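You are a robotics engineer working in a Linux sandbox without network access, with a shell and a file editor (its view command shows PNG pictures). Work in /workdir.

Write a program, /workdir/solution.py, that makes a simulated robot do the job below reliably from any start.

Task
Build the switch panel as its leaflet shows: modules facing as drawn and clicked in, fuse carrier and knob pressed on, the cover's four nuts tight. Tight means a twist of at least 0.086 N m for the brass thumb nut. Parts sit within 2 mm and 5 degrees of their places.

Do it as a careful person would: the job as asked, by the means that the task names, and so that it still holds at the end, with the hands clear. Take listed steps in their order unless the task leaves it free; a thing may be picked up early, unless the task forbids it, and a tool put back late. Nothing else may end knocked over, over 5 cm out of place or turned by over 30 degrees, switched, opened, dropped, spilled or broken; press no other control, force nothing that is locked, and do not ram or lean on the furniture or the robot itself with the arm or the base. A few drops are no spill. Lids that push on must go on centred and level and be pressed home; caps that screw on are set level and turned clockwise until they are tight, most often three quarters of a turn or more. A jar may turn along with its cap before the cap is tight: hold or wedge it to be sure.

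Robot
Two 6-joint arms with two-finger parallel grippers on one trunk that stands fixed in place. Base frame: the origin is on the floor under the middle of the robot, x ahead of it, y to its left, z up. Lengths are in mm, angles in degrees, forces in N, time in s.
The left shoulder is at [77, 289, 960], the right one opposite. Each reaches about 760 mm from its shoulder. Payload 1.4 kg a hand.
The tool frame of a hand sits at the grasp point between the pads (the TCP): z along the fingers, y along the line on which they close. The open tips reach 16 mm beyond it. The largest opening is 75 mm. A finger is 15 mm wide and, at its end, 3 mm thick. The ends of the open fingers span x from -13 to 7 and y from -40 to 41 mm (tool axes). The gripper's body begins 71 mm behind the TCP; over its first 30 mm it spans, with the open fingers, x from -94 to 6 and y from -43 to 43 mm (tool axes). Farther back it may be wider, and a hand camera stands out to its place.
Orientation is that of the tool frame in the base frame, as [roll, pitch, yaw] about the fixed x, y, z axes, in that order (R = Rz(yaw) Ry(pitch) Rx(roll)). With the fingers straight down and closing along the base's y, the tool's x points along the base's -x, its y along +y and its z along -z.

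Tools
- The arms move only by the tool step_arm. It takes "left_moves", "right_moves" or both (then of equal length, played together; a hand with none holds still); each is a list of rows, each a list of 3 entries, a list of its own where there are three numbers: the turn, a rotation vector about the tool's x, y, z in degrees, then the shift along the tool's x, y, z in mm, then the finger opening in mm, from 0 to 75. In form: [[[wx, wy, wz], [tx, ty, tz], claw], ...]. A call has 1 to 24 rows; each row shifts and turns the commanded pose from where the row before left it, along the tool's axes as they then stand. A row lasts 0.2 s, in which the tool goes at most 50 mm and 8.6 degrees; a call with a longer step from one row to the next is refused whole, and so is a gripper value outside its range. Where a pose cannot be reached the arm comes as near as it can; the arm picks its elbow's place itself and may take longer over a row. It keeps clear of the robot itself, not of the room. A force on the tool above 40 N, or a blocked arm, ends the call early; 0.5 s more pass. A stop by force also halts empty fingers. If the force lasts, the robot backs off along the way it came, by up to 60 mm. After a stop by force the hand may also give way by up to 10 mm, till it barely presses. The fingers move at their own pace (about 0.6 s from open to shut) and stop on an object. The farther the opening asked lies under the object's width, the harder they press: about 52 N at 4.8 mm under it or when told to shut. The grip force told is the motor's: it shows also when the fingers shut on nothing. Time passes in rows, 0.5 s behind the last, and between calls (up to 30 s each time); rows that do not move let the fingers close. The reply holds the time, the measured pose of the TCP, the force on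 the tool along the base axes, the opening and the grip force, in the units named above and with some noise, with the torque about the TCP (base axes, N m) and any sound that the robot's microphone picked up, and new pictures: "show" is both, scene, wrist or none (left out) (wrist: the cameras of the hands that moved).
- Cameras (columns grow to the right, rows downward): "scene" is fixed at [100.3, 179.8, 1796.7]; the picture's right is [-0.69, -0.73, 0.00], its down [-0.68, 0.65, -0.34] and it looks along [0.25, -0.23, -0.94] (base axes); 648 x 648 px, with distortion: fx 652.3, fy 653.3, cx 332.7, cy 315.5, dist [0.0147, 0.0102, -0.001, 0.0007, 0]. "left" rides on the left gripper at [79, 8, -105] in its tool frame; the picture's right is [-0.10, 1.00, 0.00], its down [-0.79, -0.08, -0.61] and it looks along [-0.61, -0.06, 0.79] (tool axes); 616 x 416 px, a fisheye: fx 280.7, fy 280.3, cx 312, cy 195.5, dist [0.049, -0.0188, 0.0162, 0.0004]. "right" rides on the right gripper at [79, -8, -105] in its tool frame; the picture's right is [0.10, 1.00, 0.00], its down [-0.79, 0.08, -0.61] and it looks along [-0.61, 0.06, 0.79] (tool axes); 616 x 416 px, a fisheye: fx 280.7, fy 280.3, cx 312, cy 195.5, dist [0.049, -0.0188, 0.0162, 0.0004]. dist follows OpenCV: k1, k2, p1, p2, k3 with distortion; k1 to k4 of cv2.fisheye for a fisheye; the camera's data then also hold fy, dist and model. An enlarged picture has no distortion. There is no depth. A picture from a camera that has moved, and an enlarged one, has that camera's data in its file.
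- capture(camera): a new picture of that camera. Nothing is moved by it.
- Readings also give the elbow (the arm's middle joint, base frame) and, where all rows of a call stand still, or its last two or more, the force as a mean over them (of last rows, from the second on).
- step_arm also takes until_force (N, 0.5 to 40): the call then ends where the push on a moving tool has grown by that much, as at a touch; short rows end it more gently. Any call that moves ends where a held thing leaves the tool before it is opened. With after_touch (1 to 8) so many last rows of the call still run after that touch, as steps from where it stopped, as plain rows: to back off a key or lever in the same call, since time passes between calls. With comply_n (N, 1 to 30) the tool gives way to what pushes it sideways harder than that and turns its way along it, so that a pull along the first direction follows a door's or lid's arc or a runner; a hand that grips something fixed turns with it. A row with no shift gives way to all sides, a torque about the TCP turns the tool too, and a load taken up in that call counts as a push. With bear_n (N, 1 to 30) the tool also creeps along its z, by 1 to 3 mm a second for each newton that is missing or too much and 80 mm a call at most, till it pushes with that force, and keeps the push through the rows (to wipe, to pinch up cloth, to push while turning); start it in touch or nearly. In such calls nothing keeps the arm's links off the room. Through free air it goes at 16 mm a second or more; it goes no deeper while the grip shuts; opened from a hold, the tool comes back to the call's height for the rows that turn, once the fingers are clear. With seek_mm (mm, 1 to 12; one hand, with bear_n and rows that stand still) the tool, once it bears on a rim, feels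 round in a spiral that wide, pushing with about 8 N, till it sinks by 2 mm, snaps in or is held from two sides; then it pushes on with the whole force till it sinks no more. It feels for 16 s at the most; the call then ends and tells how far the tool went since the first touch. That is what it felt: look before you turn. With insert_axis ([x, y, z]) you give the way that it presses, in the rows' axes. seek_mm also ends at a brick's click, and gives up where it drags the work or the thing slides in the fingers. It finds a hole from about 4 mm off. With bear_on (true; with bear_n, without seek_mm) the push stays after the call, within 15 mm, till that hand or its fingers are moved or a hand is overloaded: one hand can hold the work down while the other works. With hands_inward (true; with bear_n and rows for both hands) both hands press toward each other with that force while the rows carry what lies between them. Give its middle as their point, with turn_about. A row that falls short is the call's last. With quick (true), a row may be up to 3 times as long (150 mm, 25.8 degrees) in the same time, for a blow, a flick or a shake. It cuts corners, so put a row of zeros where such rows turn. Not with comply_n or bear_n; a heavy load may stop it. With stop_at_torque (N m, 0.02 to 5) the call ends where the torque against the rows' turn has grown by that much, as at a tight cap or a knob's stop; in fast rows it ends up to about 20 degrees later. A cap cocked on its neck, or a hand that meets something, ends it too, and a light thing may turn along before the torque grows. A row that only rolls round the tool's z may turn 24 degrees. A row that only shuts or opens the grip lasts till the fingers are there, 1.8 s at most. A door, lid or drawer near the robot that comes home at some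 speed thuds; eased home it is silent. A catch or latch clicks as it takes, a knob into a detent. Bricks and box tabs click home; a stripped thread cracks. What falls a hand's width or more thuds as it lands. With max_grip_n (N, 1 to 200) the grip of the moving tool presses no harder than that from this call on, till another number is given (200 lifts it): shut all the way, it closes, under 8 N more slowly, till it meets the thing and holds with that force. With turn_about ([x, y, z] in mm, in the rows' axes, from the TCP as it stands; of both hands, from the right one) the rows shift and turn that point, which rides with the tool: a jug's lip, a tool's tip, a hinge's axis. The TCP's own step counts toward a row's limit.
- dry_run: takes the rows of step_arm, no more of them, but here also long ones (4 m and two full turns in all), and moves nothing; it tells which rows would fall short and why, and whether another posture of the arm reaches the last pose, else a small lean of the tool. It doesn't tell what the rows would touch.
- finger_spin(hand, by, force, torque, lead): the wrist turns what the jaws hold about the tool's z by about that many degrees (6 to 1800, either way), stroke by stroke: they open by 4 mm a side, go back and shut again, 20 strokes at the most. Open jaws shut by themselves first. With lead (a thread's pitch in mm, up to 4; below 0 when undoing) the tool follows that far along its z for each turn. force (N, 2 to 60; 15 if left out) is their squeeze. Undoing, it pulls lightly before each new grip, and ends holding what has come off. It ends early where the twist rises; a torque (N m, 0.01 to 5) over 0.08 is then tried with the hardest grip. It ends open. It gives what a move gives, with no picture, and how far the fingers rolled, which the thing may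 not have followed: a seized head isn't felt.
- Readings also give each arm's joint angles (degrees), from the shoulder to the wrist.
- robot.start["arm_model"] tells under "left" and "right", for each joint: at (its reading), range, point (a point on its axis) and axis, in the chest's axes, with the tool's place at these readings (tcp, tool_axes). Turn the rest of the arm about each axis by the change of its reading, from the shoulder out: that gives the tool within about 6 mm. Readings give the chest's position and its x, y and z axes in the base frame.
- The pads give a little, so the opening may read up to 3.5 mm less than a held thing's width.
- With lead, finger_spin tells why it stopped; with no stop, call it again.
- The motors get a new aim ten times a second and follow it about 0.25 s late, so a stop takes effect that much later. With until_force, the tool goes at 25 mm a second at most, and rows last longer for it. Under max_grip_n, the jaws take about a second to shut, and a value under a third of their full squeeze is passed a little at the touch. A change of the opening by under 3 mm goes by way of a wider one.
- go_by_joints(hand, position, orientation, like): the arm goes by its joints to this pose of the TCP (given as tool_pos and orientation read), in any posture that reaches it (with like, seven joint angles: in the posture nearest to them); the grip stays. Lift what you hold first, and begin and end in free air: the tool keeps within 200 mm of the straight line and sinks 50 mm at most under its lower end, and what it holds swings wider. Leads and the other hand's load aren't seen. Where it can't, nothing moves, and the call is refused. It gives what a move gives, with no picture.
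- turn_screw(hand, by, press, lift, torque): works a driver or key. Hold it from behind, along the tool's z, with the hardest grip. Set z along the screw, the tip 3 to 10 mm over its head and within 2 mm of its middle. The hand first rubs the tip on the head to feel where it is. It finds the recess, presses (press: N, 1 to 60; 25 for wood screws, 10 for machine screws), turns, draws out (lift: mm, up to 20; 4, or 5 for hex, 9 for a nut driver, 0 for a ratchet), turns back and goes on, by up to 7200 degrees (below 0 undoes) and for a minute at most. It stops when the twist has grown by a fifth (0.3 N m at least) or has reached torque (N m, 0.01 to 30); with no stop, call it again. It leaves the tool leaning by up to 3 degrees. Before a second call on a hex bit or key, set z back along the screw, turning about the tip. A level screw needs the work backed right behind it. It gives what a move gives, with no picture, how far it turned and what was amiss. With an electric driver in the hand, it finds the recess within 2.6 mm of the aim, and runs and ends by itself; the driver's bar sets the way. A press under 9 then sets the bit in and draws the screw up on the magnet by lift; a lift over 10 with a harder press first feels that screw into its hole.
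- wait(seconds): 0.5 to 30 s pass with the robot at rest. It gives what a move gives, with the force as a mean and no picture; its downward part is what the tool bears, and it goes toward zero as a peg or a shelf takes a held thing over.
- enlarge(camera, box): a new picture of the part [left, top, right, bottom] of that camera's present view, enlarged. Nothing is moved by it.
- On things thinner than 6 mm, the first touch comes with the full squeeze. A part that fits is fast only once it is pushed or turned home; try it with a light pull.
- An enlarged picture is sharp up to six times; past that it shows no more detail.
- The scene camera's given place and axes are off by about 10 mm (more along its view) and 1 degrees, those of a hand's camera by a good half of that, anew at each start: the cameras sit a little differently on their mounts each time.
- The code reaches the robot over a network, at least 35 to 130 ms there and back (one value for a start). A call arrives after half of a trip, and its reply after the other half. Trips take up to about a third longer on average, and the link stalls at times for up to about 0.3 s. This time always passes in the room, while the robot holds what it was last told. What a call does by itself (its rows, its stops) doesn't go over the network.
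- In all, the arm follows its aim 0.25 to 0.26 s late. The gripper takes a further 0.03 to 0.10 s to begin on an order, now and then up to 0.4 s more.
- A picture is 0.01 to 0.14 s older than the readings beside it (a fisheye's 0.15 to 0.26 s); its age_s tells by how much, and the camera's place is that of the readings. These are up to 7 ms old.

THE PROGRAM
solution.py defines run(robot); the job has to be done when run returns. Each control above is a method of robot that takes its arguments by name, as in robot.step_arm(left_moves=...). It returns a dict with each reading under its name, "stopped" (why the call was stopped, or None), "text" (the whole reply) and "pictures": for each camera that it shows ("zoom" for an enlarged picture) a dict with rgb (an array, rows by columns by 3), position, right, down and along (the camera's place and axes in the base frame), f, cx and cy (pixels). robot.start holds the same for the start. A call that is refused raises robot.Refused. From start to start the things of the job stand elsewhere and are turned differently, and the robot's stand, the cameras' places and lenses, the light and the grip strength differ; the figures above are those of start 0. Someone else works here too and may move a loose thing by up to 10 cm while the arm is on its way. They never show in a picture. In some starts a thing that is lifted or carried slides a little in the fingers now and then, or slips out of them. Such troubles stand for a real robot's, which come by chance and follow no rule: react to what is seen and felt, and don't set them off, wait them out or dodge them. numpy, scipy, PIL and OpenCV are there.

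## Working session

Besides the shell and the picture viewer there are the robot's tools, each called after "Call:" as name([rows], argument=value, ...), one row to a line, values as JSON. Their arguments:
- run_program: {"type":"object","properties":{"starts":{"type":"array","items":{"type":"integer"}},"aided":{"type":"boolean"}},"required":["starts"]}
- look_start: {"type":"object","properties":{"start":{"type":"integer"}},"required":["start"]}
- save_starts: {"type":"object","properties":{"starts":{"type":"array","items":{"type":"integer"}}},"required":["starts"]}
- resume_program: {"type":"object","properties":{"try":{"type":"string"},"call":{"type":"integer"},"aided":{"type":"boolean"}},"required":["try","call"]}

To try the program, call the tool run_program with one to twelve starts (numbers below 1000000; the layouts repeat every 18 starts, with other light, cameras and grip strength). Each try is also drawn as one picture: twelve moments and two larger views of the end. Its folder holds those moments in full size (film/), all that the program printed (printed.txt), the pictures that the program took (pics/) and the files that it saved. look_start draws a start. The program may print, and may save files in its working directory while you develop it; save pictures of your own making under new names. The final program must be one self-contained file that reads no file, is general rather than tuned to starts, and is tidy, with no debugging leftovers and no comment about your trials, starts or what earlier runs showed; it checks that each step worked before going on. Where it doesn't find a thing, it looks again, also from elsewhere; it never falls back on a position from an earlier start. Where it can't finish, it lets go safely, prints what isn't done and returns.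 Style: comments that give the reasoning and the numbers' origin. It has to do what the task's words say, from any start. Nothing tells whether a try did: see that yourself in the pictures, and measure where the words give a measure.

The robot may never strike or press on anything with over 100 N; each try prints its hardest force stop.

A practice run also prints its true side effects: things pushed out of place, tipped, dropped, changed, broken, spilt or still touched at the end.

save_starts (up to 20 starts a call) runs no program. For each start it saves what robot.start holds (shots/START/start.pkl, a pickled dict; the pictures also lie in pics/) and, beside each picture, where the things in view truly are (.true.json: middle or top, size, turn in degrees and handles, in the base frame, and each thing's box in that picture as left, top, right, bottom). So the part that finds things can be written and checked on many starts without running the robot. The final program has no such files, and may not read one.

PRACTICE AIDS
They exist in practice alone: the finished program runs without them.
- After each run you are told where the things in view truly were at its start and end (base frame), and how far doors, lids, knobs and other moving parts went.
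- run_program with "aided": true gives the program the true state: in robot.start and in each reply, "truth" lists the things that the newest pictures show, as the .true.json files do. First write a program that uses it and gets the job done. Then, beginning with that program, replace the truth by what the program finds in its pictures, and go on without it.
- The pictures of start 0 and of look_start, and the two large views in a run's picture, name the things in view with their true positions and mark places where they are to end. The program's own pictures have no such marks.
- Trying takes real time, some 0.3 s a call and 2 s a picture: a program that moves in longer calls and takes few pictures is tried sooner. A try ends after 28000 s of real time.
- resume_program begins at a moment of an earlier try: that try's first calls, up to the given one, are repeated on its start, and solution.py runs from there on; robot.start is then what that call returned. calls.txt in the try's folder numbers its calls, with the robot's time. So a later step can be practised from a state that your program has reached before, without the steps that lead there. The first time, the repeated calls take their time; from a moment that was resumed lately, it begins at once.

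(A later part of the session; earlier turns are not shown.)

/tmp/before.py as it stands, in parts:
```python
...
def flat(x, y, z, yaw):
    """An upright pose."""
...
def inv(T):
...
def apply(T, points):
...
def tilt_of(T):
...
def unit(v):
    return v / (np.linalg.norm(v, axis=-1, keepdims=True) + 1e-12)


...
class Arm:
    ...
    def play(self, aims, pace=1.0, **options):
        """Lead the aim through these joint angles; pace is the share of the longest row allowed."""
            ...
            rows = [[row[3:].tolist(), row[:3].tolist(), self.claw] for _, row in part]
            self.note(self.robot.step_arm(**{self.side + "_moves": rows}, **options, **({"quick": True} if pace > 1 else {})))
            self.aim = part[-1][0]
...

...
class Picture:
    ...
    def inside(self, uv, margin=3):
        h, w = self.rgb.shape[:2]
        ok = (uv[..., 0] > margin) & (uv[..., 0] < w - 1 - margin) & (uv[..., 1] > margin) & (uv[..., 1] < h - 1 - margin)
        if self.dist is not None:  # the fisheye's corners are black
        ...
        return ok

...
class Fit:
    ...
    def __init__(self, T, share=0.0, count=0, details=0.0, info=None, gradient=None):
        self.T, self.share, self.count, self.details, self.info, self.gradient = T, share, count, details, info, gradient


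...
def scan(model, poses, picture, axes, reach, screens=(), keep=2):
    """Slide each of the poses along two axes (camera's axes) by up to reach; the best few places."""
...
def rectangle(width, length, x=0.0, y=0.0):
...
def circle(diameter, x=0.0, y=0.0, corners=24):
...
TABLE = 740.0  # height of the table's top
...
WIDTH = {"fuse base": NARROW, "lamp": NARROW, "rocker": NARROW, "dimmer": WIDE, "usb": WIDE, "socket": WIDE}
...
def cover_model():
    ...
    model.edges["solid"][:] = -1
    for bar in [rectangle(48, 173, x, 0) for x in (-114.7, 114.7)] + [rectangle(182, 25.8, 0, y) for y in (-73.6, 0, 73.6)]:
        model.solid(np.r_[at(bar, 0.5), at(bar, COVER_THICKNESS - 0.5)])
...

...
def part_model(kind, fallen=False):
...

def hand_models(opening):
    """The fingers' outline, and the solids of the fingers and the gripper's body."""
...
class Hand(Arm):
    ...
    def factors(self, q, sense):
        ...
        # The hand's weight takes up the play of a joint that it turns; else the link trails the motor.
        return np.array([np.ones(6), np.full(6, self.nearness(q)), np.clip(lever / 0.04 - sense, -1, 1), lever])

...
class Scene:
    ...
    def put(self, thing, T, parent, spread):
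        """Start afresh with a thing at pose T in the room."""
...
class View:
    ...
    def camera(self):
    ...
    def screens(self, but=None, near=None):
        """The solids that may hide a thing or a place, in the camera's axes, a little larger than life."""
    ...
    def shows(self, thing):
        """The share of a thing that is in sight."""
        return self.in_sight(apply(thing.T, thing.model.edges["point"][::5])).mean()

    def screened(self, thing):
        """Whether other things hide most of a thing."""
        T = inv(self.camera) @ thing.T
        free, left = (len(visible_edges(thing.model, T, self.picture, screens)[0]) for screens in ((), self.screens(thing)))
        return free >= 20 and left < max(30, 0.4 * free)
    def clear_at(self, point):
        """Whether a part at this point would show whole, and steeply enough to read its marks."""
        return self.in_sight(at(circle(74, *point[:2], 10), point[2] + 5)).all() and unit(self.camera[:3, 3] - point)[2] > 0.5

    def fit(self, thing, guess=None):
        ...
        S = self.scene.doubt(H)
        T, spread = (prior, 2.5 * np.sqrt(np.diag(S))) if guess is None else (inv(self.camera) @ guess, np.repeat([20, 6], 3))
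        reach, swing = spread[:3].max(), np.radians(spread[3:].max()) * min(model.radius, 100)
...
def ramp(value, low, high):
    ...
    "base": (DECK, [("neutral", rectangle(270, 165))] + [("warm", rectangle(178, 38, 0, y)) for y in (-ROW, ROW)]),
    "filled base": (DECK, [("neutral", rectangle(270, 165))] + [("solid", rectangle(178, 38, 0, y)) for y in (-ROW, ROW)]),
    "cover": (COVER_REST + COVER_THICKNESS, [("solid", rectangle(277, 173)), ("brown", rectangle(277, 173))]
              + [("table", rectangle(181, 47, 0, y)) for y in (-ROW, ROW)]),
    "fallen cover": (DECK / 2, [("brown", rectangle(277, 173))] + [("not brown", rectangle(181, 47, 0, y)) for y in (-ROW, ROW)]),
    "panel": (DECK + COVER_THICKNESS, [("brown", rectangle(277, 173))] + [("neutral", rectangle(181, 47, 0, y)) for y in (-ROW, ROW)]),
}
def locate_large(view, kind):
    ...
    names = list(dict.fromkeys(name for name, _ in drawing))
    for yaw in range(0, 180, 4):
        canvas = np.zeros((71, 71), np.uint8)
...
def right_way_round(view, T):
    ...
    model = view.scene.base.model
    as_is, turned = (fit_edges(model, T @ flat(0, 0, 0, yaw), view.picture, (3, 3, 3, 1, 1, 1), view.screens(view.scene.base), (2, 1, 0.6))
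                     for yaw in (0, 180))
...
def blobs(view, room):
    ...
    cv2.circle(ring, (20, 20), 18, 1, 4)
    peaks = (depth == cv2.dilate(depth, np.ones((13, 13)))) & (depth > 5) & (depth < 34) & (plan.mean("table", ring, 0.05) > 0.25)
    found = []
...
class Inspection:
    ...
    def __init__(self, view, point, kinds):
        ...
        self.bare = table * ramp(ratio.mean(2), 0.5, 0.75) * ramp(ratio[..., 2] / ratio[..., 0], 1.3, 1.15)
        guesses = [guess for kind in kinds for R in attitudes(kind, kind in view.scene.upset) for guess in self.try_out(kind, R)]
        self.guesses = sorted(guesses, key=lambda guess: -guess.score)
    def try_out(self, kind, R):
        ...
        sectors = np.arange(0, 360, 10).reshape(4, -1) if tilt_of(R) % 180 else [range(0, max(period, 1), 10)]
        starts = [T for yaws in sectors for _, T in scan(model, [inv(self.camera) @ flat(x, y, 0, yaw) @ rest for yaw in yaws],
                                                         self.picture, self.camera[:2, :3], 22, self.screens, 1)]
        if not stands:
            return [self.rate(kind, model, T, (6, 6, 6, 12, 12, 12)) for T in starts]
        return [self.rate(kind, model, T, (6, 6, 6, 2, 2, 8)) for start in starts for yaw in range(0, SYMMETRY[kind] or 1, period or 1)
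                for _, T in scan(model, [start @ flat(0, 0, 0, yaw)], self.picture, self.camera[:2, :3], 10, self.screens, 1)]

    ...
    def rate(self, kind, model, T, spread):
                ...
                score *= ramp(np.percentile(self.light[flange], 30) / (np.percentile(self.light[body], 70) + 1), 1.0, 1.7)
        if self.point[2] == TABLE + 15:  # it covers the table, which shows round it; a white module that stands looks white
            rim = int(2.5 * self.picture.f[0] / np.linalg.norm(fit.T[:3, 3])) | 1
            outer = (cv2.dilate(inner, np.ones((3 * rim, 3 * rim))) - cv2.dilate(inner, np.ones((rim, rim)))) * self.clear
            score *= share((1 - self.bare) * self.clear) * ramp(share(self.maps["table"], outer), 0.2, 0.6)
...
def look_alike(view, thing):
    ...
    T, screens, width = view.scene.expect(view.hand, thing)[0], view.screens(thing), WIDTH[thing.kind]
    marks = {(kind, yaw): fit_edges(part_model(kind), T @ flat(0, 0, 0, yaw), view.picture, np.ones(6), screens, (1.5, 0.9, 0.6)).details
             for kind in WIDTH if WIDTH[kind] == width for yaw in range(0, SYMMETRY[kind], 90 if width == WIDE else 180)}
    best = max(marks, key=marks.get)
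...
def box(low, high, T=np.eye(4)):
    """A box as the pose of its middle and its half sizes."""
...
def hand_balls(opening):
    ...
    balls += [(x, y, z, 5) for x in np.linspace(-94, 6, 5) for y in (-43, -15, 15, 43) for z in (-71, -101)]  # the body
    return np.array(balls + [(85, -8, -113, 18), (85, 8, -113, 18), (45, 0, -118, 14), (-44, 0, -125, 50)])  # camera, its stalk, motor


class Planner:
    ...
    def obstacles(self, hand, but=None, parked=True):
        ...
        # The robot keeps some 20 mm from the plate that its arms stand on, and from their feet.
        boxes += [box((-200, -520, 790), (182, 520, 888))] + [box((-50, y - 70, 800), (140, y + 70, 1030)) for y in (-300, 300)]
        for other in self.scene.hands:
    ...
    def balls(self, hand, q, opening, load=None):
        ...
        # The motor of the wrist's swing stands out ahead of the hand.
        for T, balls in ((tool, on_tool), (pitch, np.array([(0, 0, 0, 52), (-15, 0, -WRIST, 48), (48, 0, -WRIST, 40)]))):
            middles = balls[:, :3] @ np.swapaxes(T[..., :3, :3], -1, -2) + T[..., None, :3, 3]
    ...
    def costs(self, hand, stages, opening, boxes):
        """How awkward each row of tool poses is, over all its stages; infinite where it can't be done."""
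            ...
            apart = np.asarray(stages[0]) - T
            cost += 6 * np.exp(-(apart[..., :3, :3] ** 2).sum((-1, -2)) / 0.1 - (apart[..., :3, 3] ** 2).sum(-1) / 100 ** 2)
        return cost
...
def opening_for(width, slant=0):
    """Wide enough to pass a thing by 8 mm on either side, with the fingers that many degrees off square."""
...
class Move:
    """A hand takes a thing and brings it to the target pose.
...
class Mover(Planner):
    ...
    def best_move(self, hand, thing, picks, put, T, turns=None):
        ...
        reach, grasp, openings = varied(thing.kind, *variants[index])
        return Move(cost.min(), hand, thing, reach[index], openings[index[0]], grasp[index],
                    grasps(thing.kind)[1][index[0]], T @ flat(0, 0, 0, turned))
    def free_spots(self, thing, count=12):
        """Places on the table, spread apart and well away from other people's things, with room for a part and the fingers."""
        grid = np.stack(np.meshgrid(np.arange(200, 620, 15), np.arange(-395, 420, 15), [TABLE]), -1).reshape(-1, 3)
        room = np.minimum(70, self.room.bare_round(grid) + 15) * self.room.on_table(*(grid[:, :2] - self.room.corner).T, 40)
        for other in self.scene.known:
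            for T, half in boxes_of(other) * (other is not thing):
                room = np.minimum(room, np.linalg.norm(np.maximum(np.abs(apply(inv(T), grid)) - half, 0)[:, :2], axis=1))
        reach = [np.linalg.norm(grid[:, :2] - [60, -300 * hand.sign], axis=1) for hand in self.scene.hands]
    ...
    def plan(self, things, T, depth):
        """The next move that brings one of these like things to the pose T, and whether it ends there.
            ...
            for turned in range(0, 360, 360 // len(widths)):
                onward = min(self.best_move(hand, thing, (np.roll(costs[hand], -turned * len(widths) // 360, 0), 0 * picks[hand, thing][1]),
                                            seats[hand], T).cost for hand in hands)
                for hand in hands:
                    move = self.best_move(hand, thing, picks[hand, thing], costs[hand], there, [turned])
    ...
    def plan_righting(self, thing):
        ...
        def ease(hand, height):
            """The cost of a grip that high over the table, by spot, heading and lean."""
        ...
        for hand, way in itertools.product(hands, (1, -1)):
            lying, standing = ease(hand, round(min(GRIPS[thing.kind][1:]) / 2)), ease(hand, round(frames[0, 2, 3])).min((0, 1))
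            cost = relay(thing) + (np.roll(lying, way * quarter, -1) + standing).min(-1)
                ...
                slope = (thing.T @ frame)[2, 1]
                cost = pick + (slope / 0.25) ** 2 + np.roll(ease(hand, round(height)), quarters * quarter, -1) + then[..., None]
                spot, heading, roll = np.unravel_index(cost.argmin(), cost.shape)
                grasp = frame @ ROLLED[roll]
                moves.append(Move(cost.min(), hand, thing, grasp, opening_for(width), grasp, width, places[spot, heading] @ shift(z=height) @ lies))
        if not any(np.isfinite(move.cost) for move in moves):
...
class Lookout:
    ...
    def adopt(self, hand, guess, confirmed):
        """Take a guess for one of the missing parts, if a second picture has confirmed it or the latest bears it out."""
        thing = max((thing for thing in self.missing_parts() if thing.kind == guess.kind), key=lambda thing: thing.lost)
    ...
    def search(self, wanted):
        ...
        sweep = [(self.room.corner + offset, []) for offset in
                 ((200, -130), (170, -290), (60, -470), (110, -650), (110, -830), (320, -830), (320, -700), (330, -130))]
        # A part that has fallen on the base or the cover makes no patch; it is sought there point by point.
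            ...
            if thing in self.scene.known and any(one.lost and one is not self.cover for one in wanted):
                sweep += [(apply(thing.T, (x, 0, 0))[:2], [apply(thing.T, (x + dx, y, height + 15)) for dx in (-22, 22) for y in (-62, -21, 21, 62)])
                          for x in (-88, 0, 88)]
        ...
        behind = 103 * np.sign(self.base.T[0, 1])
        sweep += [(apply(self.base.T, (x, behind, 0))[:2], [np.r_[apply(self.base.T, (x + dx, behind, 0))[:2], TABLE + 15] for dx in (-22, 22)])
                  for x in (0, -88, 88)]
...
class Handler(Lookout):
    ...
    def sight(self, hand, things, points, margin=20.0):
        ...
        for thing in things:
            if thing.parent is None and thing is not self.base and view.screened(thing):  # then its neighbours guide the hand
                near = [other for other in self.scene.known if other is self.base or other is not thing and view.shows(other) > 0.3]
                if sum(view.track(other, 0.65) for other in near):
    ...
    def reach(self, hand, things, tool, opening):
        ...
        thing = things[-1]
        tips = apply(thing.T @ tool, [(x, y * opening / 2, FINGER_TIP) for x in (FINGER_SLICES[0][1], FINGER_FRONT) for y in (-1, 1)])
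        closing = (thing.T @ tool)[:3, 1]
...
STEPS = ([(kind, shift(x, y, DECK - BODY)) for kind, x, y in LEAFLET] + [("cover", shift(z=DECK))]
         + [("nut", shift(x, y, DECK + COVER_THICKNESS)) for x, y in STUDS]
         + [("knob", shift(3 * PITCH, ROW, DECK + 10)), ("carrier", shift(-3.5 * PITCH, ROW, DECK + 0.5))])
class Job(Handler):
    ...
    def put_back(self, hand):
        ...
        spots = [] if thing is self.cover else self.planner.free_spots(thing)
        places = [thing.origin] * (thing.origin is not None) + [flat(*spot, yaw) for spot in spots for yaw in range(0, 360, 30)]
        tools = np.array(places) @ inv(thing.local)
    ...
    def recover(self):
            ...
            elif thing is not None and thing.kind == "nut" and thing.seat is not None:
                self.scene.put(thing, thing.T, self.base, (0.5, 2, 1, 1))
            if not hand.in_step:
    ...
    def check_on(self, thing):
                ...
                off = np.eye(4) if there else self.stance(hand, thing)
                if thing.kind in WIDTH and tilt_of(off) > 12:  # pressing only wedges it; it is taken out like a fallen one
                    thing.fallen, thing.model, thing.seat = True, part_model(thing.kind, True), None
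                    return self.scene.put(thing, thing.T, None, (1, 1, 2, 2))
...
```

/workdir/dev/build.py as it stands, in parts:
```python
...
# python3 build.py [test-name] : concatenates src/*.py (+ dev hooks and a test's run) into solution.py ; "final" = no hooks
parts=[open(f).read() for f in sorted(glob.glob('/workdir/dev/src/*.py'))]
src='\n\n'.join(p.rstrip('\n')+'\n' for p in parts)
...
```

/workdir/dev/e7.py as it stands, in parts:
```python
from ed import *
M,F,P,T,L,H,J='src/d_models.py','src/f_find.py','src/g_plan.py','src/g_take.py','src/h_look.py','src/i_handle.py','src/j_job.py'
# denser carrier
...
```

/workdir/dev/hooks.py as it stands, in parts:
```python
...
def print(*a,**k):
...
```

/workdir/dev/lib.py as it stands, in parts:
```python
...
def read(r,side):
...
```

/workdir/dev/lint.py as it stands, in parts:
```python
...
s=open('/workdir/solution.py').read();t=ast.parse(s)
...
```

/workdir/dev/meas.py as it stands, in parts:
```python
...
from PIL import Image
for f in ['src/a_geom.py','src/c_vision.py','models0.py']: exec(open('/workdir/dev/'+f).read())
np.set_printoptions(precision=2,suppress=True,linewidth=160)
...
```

```bash
cd /workdir/dev; cat > /tmp/e2.py <<'EOF'
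import os; os.chdir('/workdir/dev')
def sub(f,a,b):
    p='src/'+f+'.py'; s=open(p).read(); assert s.count(a)==1,(f,a,s.count(a)); open(p,'w').write(s.replace(a,b))
def brk(f,key,before,under,paren=False):
    """break the line holding key before the text `before`, aligned under the text `under`"""
    p='src/'+f+'.py'; L=open(p).read().split('\n'); I=[i for i,l in enumerate(L) if key in l and len(l)>120 and '#DEV' not in l]; assert len(I)==1,(f,key,I)
    l=L[I[0]]; u=l.index(under)
    if paren:
        colon=l.endswith(':'); l=l[:u]+'('+(l[u:-1]+'):' if colon else l[u:]+')'); u+=1
    c=l.rindex(before); L[I[0]]=l[:c].rstrip()+'\n'+' '*u+l[c:]
    open(p,'w').write('\n'.join(L))
brk('b_arm','step_arm(**','**({"quick"','**{self.side')
brk('c_vision','ok = (uv','& (uv[..., 1] > margin)','(uv[..., 0] > margin)',True)
sub('c_vision','        self.T, self.share, self.count, self.details, self.info, self.gradient = T, share, count, details, info, gradient',
 '        self.T, self.share, self.count, self.details = T, share, count, details\n        self.info, self.gradient = info, gradient')
brk('d_models','for bar in','+ [rectangle(182','[rectangle(48',True)
brk('e_scene','circle(74','and unit(','self.in_sight',True)
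brk('e_scene','T, spread =','else (inv','(prior, 2.5',True)
brk('f_find','"filled base": (','+ [("solid"','DECK, [')
brk('f_find','"fallen cover": (','+ [("not brown"','DECK / 2')
brk('f_find','"panel": (','+ [("neutral"','DECK + ')
brk('f_find','as_is, turned','view.screens(','model, T @')
brk('f_find','peaks = ','& (plan.mean','(depth == ',True)
sub('f_find','''        starts = [T for yaws in sectors for _, T in scan(model, [inv(self.camera) @ flat(x, y, 0, yaw) @ rest for yaw in yaws],
                                                         self.picture,''','''        starts = [T for yaws in sectors
                  for _, T in scan(model, [inv(self.camera) @ flat(x, y, 0, yaw) @ rest for yaw in yaws],
                                   self.picture,''')
brk('f_find','[start @ flat(0, 0, 0, yaw)]','self.picture,','model, [start')
sub('f_find','''        if self.point[2] == TABLE + 15:  # it covers the table, which shows round it; a white module that stands looks white
''','''        # A part on the table covers it, and the table shows round it; a white module that stands looks white.
        if self.point[2] == TABLE + 15:
''')
brk('f_find','outer = (cv2','- cv2.dilate','cv2.dilate(inner, np.ones((3')
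brk('f_find','marks = {(kind','np.ones(6)','part_model(kind), T')
brk('f_find','for kind in WIDTH if WIDTH[kind] == width','for yaw in','for kind in')
sub('g_plan','''    return np.array(balls + [(85, -8, -113, 18), (85, 8, -113, 18), (45, 0, -118, 14), (-44, 0, -125, 50)])  # camera, its stalk, motor
''','''    # The last are the camera, its stalk and the roll motor.
    return np.array(balls + [(85, -8, -113, 18), (85, 8, -113, 18), (45, 0, -118, 14), (-44, 0, -125, 50)])
''')
brk('g_plan','boxes += [box((-200','+ [box((-50','[box((-200',True)
brk('g_plan','for T, balls in','(pitch, np.array','(tool, on_tool)')
brk('g_plan','cost += 6 * np.exp','- (apart[..., :3, 3]','-(apart[')
sub('g_take','"""Places on the table, spread apart and well away from other people\'s things, with room for a part and the fingers."""',
 '"""Places on the table with room for a part and the fingers, well away from other people\'s things."""')
brk('g_take','room = np.minimum(70','* self.room.on_table','np.minimum(70',True)
brk('g_take','room = np.minimum(room','np.linalg.norm','room, np.linalg')
sub('g_take','''thing, (np.roll(costs[hand], -turned * len(widths) // 360, 0), 0 * picks[hand, thing][1]),
                                            seats[hand], T).cost for hand in hands)''','''thing, (np.roll(costs[hand], -turned * len(widths) // 360, 0),
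                                                          0 * picks[hand, thing][1]), seats[hand], T).cost
                             for hand in hands)''')
brk('g_take','lying, standing =','ease(hand, round(frames','ease(hand, round(min',True)
brk('g_take','cost = pick + (slope','+ then[','pick + (slope',True)
brk('g_take','moves.append(Move(','places[spot','cost.min(), hand')
sub('h_look','"""Take a guess for one of the missing parts, if a second picture has confirmed it or the latest bears it out."""',
 '"""Take a guess for a missing part, if a second picture has confirmed it or the latest bears it out."""')
brk('h_look','((200, -130), (170','(320, -830)','(200, -130)')
brk('h_look','sweep += [(apply(thing.T','[apply(thing.T, (x + dx','apply(thing.T, (x, 0, 0))')
brk('h_look','sweep += [(apply(self.base.T','[np.r_[apply','apply(self.base.T, (x, behind')
sub('i_handle','''            if thing.parent is None and thing is not self.base and view.screened(thing):  # then its neighbours guide the hand
''','''            # While other things hide it, its neighbours guide the hand.
            if thing.parent is None and thing is not self.base and view.screened(thing):
''')
brk('i_handle','tips = apply(thing.T @ tool','for x in (FINGER','(x, y * opening')
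brk('j_job','places = [thing.origin]','+ [flat(','[thing.origin]',True)
sub('j_job','''                if thing.kind in WIDTH and tilt_of(off) > 12:  # pressing only wedges it; it is taken out like a fallen one
''','''                # Pressing only wedges a module that has tipped; it is taken out like a fallen one.
                if thing.kind in WIDTH and tilt_of(off) > 12:
''')
EOF
python3 /tmp/e2.py; python3 build.py final; python3 lint.py; python3 - <<'EOF'
import ast,difflib
a,b=(ast.unparse(ast.parse(open(f).read())).split('\n') for f in ('/tmp/before.py','/workdir/solution.py'))
for l in difflib.unified_diff(a,b,n=0,lineterm=''): print(l[:150])
EOF
awk 'length>120{print FILENAME": "FNR": "$0}' ../solution.py; diff <(cat src_pre_wrap/*.py) <(cat src/*.py) | grep '^>' | cut -c3- | head -150
```

```text
final 2532 lines
unused const SAG
undefined []
lines 2532 >120 0 >130 0 >140 0
--- 
+++ 
@@ -373 +373,2 @@
-        self.T, self.share, self.count, self.details, self.info, self.gradient = (T, share, count, details, info, gradient)
+        self.T, self.share, self.count, self.details = (T, share, count, details)
+        self.info, self.gradient = (info, gradient)
@@ -1444 +1445 @@
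-        """Places on the table, spread apart and well away from other people's things, with room for a part and the fingers."""
+        """Places on the table with room for a part and the fingers, well away from other people's things."""
@@ -1651 +1652 @@
-        """Take a guess for one of the missing parts, if a second picture has confirmed it or the latest bears it out."""
+        """Take a guess for a missing part, if a second picture has confirmed it or the latest bears it out."""
            self.note(self.robot.step_arm(**{self.side + "_moves": rows}, **options,
                                          **({"quick": True} if pace > 1 else {})))
        ok = ((uv[..., 0] > margin) & (uv[..., 0] < w - 1 - margin)
              & (uv[..., 1] > margin) & (uv[..., 1] < h - 1 - margin))
        self.T, self.share, self.count, self.details = T, share, count, details
        self.info, self.gradient = info, gradient
    return Fit(T, found.mean(), found.sum(), (found[detail].sum() + 2) / (detail.sum() + 3), info,
               gradient - info @ change)
                    crease_step=ANY if crease_step is None else crease_step, radius=radius, solid=solid,
                    detail=self.detail)
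    for bar in ([rectangle(48, 173, x, 0) for x in (-114.7, 114.7)]
                + [rectangle(182, 25.8, 0, y) for y in (-73.6, 0, 73.6)]):
        model.block(rectangle(WIDTH[kind], LENGTH), BODY, FLANGE, ANY if kind in GREY else BRIGHT, 0.2
                    if kind == "fuse base" else 1.1)
        free, left = (len(visible_edges(thing.model, T, self.picture, screens)[0])
                      for screens in ((), self.screens(thing)))
        return (self.in_sight(at(circle(74, *point[:2], 10), point[2] + 5)).all()
                and unit(self.camera[:3, 3] - point)[2] > 0.5)
        T, spread = ((prior, 2.5 * np.sqrt(np.diag(S))) if guess is None
                     else (inv(self.camera) @ guess, np.repeat([20, 6], 3)))
                axes, poses = np.eye(3)[:2], [shift(*unit(T[:3, 3]) * depth) @ T
                                              for depth in np.linspace(-reach, reach, 7)]
                axes = np.linalg.solve(across @ doubt @ across.T,
                                       across @ doubt) if guess is None else self.camera[:2, :3]
        fits = [fit_edges(model, start, self.picture, 4 * S, screens, np.geomspace(far, 0.6, 3 + int(far / 3)), prior)
                for start in starts]
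    return {"table": table, "solid": 1 - table, "neutral": ramp(np.abs(warm), 0.25, 0.13),
            "blue": ramp(warm, -0.65, -0.85),
            "brass": yellow * ramp(warm, 0.88, 1.1), "brown": brown, "not brown": 1 - brown,
            "warm": ramp(warm, 0.2, 0.4)}
        seen, total = (cv2.filter2D(self.known * m, -1, kernel, borderType=cv2.BORDER_CONSTANT)
                       for m in (1, self.maps[name]))
    "filled base": (DECK, [("neutral", rectangle(270, 165))]
                    + [("solid", rectangle(178, 38, 0, y)) for y in (-ROW, ROW)]),
    "fallen cover": (DECK / 2, [("brown", rectangle(277, 173))]
                     + [("not brown", rectangle(181, 47, 0, y)) for y in (-ROW, ROW)]),
    "panel": (DECK + COVER_THICKNESS, [("brown", rectangle(277, 173))]
              + [("neutral", rectangle(181, 47, 0, y)) for y in (-ROW, ROW)]),
    as_is, turned = (fit_edges(model, T @ flat(0, 0, 0, yaw), view.picture, (3, 3, 3, 1, 1, 1),
                               view.screens(view.scene.base), (2, 1, 0.6))
    peaks = ((depth == cv2.dilate(depth, np.ones((13, 13)))) & (depth > 5) & (depth < 34)
             & (plan.mean("table", ring, 0.05) > 0.25))
        guesses = [guess for kind in kinds for R in attitudes(kind, kind in view.scene.upset)
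                   for guess in self.try_out(kind, R)]
        starts = [T for yaws in sectors
                  for _, T in scan(model, [inv(self.camera) @ flat(x, y, 0, yaw) @ rest for yaw in yaws],
                                   self.picture, self.camera[:2, :3], 22, self.screens, 1)]
        return [self.rate(kind, model, T, (6, 6, 6, 2, 2, 8)) for start in starts
                for yaw in range(0, SYMMETRY[kind] or 1, period or 1)
                for _, T in scan(model, [start @ flat(0, 0, 0, yaw)],
                                 self.picture, self.camera[:2, :3], 10, self.screens, 1)]
            flange, body, marks = (silhouette(self, [(solids, T)]) > 0
                                   for solids in (model.corners[:1], model.corners[1:2], model.corners[2:]))
                score *= ramp(np.percentile(self.light[flange], 30) / (np.percentile(self.light[body], 70) + 1), 1.0,
                              1.7)
        # A part on the table covers it, and the table shows round it; a white module that stands looks white.
        if self.point[2] == TABLE + 15:
            outer = (cv2.dilate(inner, np.ones((3 * rim, 3 * rim)))
                     - cv2.dilate(inner, np.ones((rim, rim)))) * self.clear
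    marks = {(kind, yaw): fit_edges(part_model(kind), T @ flat(0, 0, 0, yaw), view.picture,
                                    np.ones(6), screens, (1.5, 0.9, 0.6)).details
             for kind in WIDTH if WIDTH[kind] == width
             for yaw in range(0, SYMMETRY[kind], 90 if width == WIDE else 180)}
    # The last are the camera, its stalk and the roll motor.
    return np.array(balls + [(85, -8, -113, 18), (85, 8, -113, 18), (45, 0, -118, 14), (-44, 0, -125, 50)])
        boxes += ([box((-200, -520, 790), (182, 520, 888))]
                  + [box((-50, y - 70, 800), (140, y + 70, 1030)) for y in (-300, 300)])
        for T, balls in ((tool, on_tool),
                         (pitch, np.array([(0, 0, 0, 52), (-15, 0, -WRIST, 48), (48, 0, -WRIST, 40)]))):
            cost += 6 * np.exp(-(apart[..., :3, :3] ** 2).sum((-1, -2)) / 0.1
                               - (apart[..., :3, 3] ** 2).sum(-1) / 100 ** 2)
        load = None if held is None else np.r_[corners_of(held, held.local),
                                               apply(held.local, thinned(held.model.edges["point"], 90))]
            return 0 if held is None else 6 * ramp(outside, 0,
                                                   60) + 6 * ramp(places[:, 2].max() - tools[:, 2, 3].max(), 30, 130)
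         "carrier": (13.0, 16.0, 32.0), "knob": (5.0, 23.8, 23.8), "nut": (4.0, 19.0, 19.0),
         "cover": (0.8, 0.0, COVER_BAR)}
        cost = self.grasp_costs(hand, thing, shift(z=depth) @ T @ poses, widths + LOOSE, 45
                                if thing.kind in WIDTH else 33)
        single, step = self.costs(hand, [T @ poses], opening_for(widths[0]),
                                  self.obstacles(hand, nut)), 360 // len(poses)
        options = [(turned, pick + np.roll(put, -turned // step, 0))
                   for turned in turns or range(0, 360, SYMMETRY[thing.kind] or step)]
        """Places on the table with room for a part and the fingers, well away from other people's things."""
        room = (np.minimum(70, self.room.bare_round(grid) + 15)
                * self.room.on_table(*(grid[:, :2] - self.room.corner).T, 40))
                room = np.minimum(room,
                                  np.linalg.norm(np.maximum(np.abs(apply(inv(T), grid)) - half, 0)[:, :2], axis=1))
            costs = {hand: self.grasp_costs(hand, thing, there @ poses, opening_for(widths)) + (LEANS / 50) ** 2
                     for hand in hands}
                onward = min(self.best_move(hand, thing, (np.roll(costs[hand], -turned * len(widths) // 360, 0),
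                                                          0 * picks[hand, thing][1]), seats[hand], T).cost
                             for hand in hands)
            lying, standing = (ease(hand, round(min(GRIPS[thing.kind][1:]) / 2)),
                               ease(hand, round(frames[0, 2, 3])).min((0, 1)))
                cost = (pick + (slope / 0.25) ** 2 + np.roll(ease(hand, round(height)), quarters * quarter, -1)
                        + then[..., None])
                moves.append(Move(cost.min(), hand, thing, grasp, opening_for(width), grasp, width,
                                  places[spot, heading] @ shift(z=height) @ lies))
        side = np.clip(np.ptp(uv, axis=0).max() + 2 * margin * hand.lens.f[0] / np.linalg.norm(X, axis=1).min(),
                       size[0] / 6, 400)
            return not guess.fallen and any(np.linalg.norm(np.cross(one - eye, unit(apply(guess.T, top) - eye))) < 8
                                            for one in tops)
        """Take a guess for a missing part, if a second picture has confirmed it or the latest bears it out."""
                 ((200, -130), (170, -290), (60, -470), (110, -650), (110, -830),
                  (320, -830), (320, -700), (330, -130))]
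                sweep += [(apply(thing.T, (x, 0, 0))[:2],
                           [apply(thing.T, (x + dx, y, height + 15)) for dx in (-22, 22) for y in (-62, -21, 21, 62)])
        sweep += [(apply(self.base.T, (x, behind, 0))[:2],
                   [np.r_[apply(self.base.T, (x + dx, behind, 0))[:2], TABLE + 15] for dx in (-22, 22)])
            # While other things hide it, its neighbours guide the hand.
            if thing.parent is None and thing is not self.base and view.screened(thing):
                near = [other for other in self.scene.known if other is self.base or other is not thing
                        and view.shows(other) > 0.3]
                self.scene.loosen(thing, (4, 4, 3, 3) if thing.parent is hand else (4, 4, 6, 6)
                                  if thing.parent or thing.fallen else (4, 0, 0, 3))
        tips = apply(thing.T @ tool, [(x, y * opening / 2, FINGER_TIP)
                                      for x in (FINGER_SLICES[0][1], FINGER_FRONT) for y in (-1, 1)])
            if place[2] < fitting.entered and (height < highest - 1.6
                                               if nut else np.linalg.norm(strayed) < 2.8 or fitting.rim):
            high = self.align(hand, lambda: tip_pose(R, *apply(thing.T, (*spot, fitting.top + 7))), [self.base, thing],
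                              lambda: corners_of(thing), 2.5)
                self.stroke(hand, self.base.T @ seat @ shift(z=THREAD - 1),
                            inv(self.base.T @ seat @ shift(z=THREAD)) @ hand.T, 0, 30)
        places = ([thing.origin] * (thing.origin is not None)
                  + [flat(*spot, yaw) for spot in spots for yaw in range(0, 360, 30)])
                # Pressing only wedges a module that has tipped; it is taken out like a fallen one.
                if thing.kind in WIDTH and tilt_of(off) > 12:
```

```bash
cd /workdir/dev; cat > /tmp/e3.py <<'EOF'
import os; os.chdir('/workdir/dev')
def sub(f,a,b):
    p='src/'+f+'.py'; s=open(p).read(); assert s.count(a)==1,(f,a,s.count(a)); open(p,'w').write(s.replace(a,b))
sub('d_models','''BRIGHT, 0.2
                    if kind''','''BRIGHT,
                    0.2 if kind''')
sub('e_scene','''axes = np.linalg.solve(across @ doubt @ across.T,
                                       across @ doubt) if guess is None else self.camera[:2, :3]''','''axes = (np.linalg.solve(across @ doubt @ across.T, across @ doubt) if guess is None
                        else self.camera[:2, :3])''')
sub('f_find','''-0.85),
            "brass": yellow * ramp(warm, 0.88, 1.1), "brown": brown, "not brown": 1 - brown,
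            "warm"''','''-0.85), "brass": yellow * ramp(warm, 0.88, 1.1),
            "brown": brown, "not brown": 1 - brown, "warm"''')
sub('f_find','''+ 1), 1.0,
                              1.7)''','''+ 1),
                              1.0, 1.7)''')
sub('g_plan','''else 6 * ramp(outside, 0,
                                                   60) + 6 * ramp(places[:, 2].max() - tools[:, 2, 3].max(), 30, 130)''','''else (6 * ramp(outside, 0, 60)
                                           + 6 * ramp(places[:, 2].max() - tools[:, 2, 3].max(), 30, 130))''')
sub('g_take','''LOOSE, 45
                                if thing''','''LOOSE,
                                45 if thing''')
sub('g_take','''single, step = self.costs(hand, [T @ poses], opening_for(widths[0]),
                                  self.obstacles(hand, nut)), 360 // len(poses)''','''single = self.costs(hand, [T @ poses], opening_for(widths[0]), self.obstacles(hand, nut))
        step = 360 // len(poses)''')
sub('i_handle','''self.scene.known if other is self.base or other is not thing
                        and view''','''self.scene.known
                        if other is self.base or other is not thing and view''')
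sub('i_handle','''is hand else (4, 4, 6, 6)
                                  if thing''','''is hand
                                  else (4, 4, 6, 6) if thing''')
sub('i_handle','''highest - 1.6
                                               if nut else''','''highest - 1.6 if nut
                                               else''')
sub('j_job','''self.scene.put(thing, thing.T, self.base, (0.5, 2, 1, 1))''','''self.scene.put(thing, thing.T, self.base, (0.5, 2, 1, 1))''')
EOF
python3 /tmp/e3.py; python3 build.py final; python3 lint.py; python3 - <<'EOF'
import ast,difflib
a,b=(ast.unparse(ast.parse(open(f).read())).split('\n') for f in ('/tmp/before.py','/workdir/solution.py'))
for l in difflib.unified_diff(a,b,n=0,lineterm=''):
    if '"""' not in l and not l.startswith('@@'): print(l[:150])
EOF
rm -rf src_044; cp -r src src_044; cp ../solution.py final_044.py; cd ..; python3 -c "import solution; print(solution.STEPS[0][0], len(solution.STEPS))"; rm -rf __pycache__; df -h /workdir | tail -1
```

```text
final 2531 lines
unused const SAG
undefined []
lines 2531 >120 0 >130 0 >140 0
--- 
+++ 
-        self.T, self.share, self.count, self.details, self.info, self.gradient = (T, share, count, details, info, gradient)
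+        self.T, self.share, self.count, self.details = (T, share, count, details)
+        self.info, self.gradient = (info, gradient)
-        single, step = (self.costs(hand, [T @ poses], opening_for(widths[0]), self.obstacles(hand, nut)), 360 // len(poses))
+        single = self.costs(hand, [T @ poses], opening_for(widths[0]), self.obstacles(hand, nut))
+        step = 360 // len(poses)
fuse base 18
/dev/vda        252G   25G   57G  31% /
```

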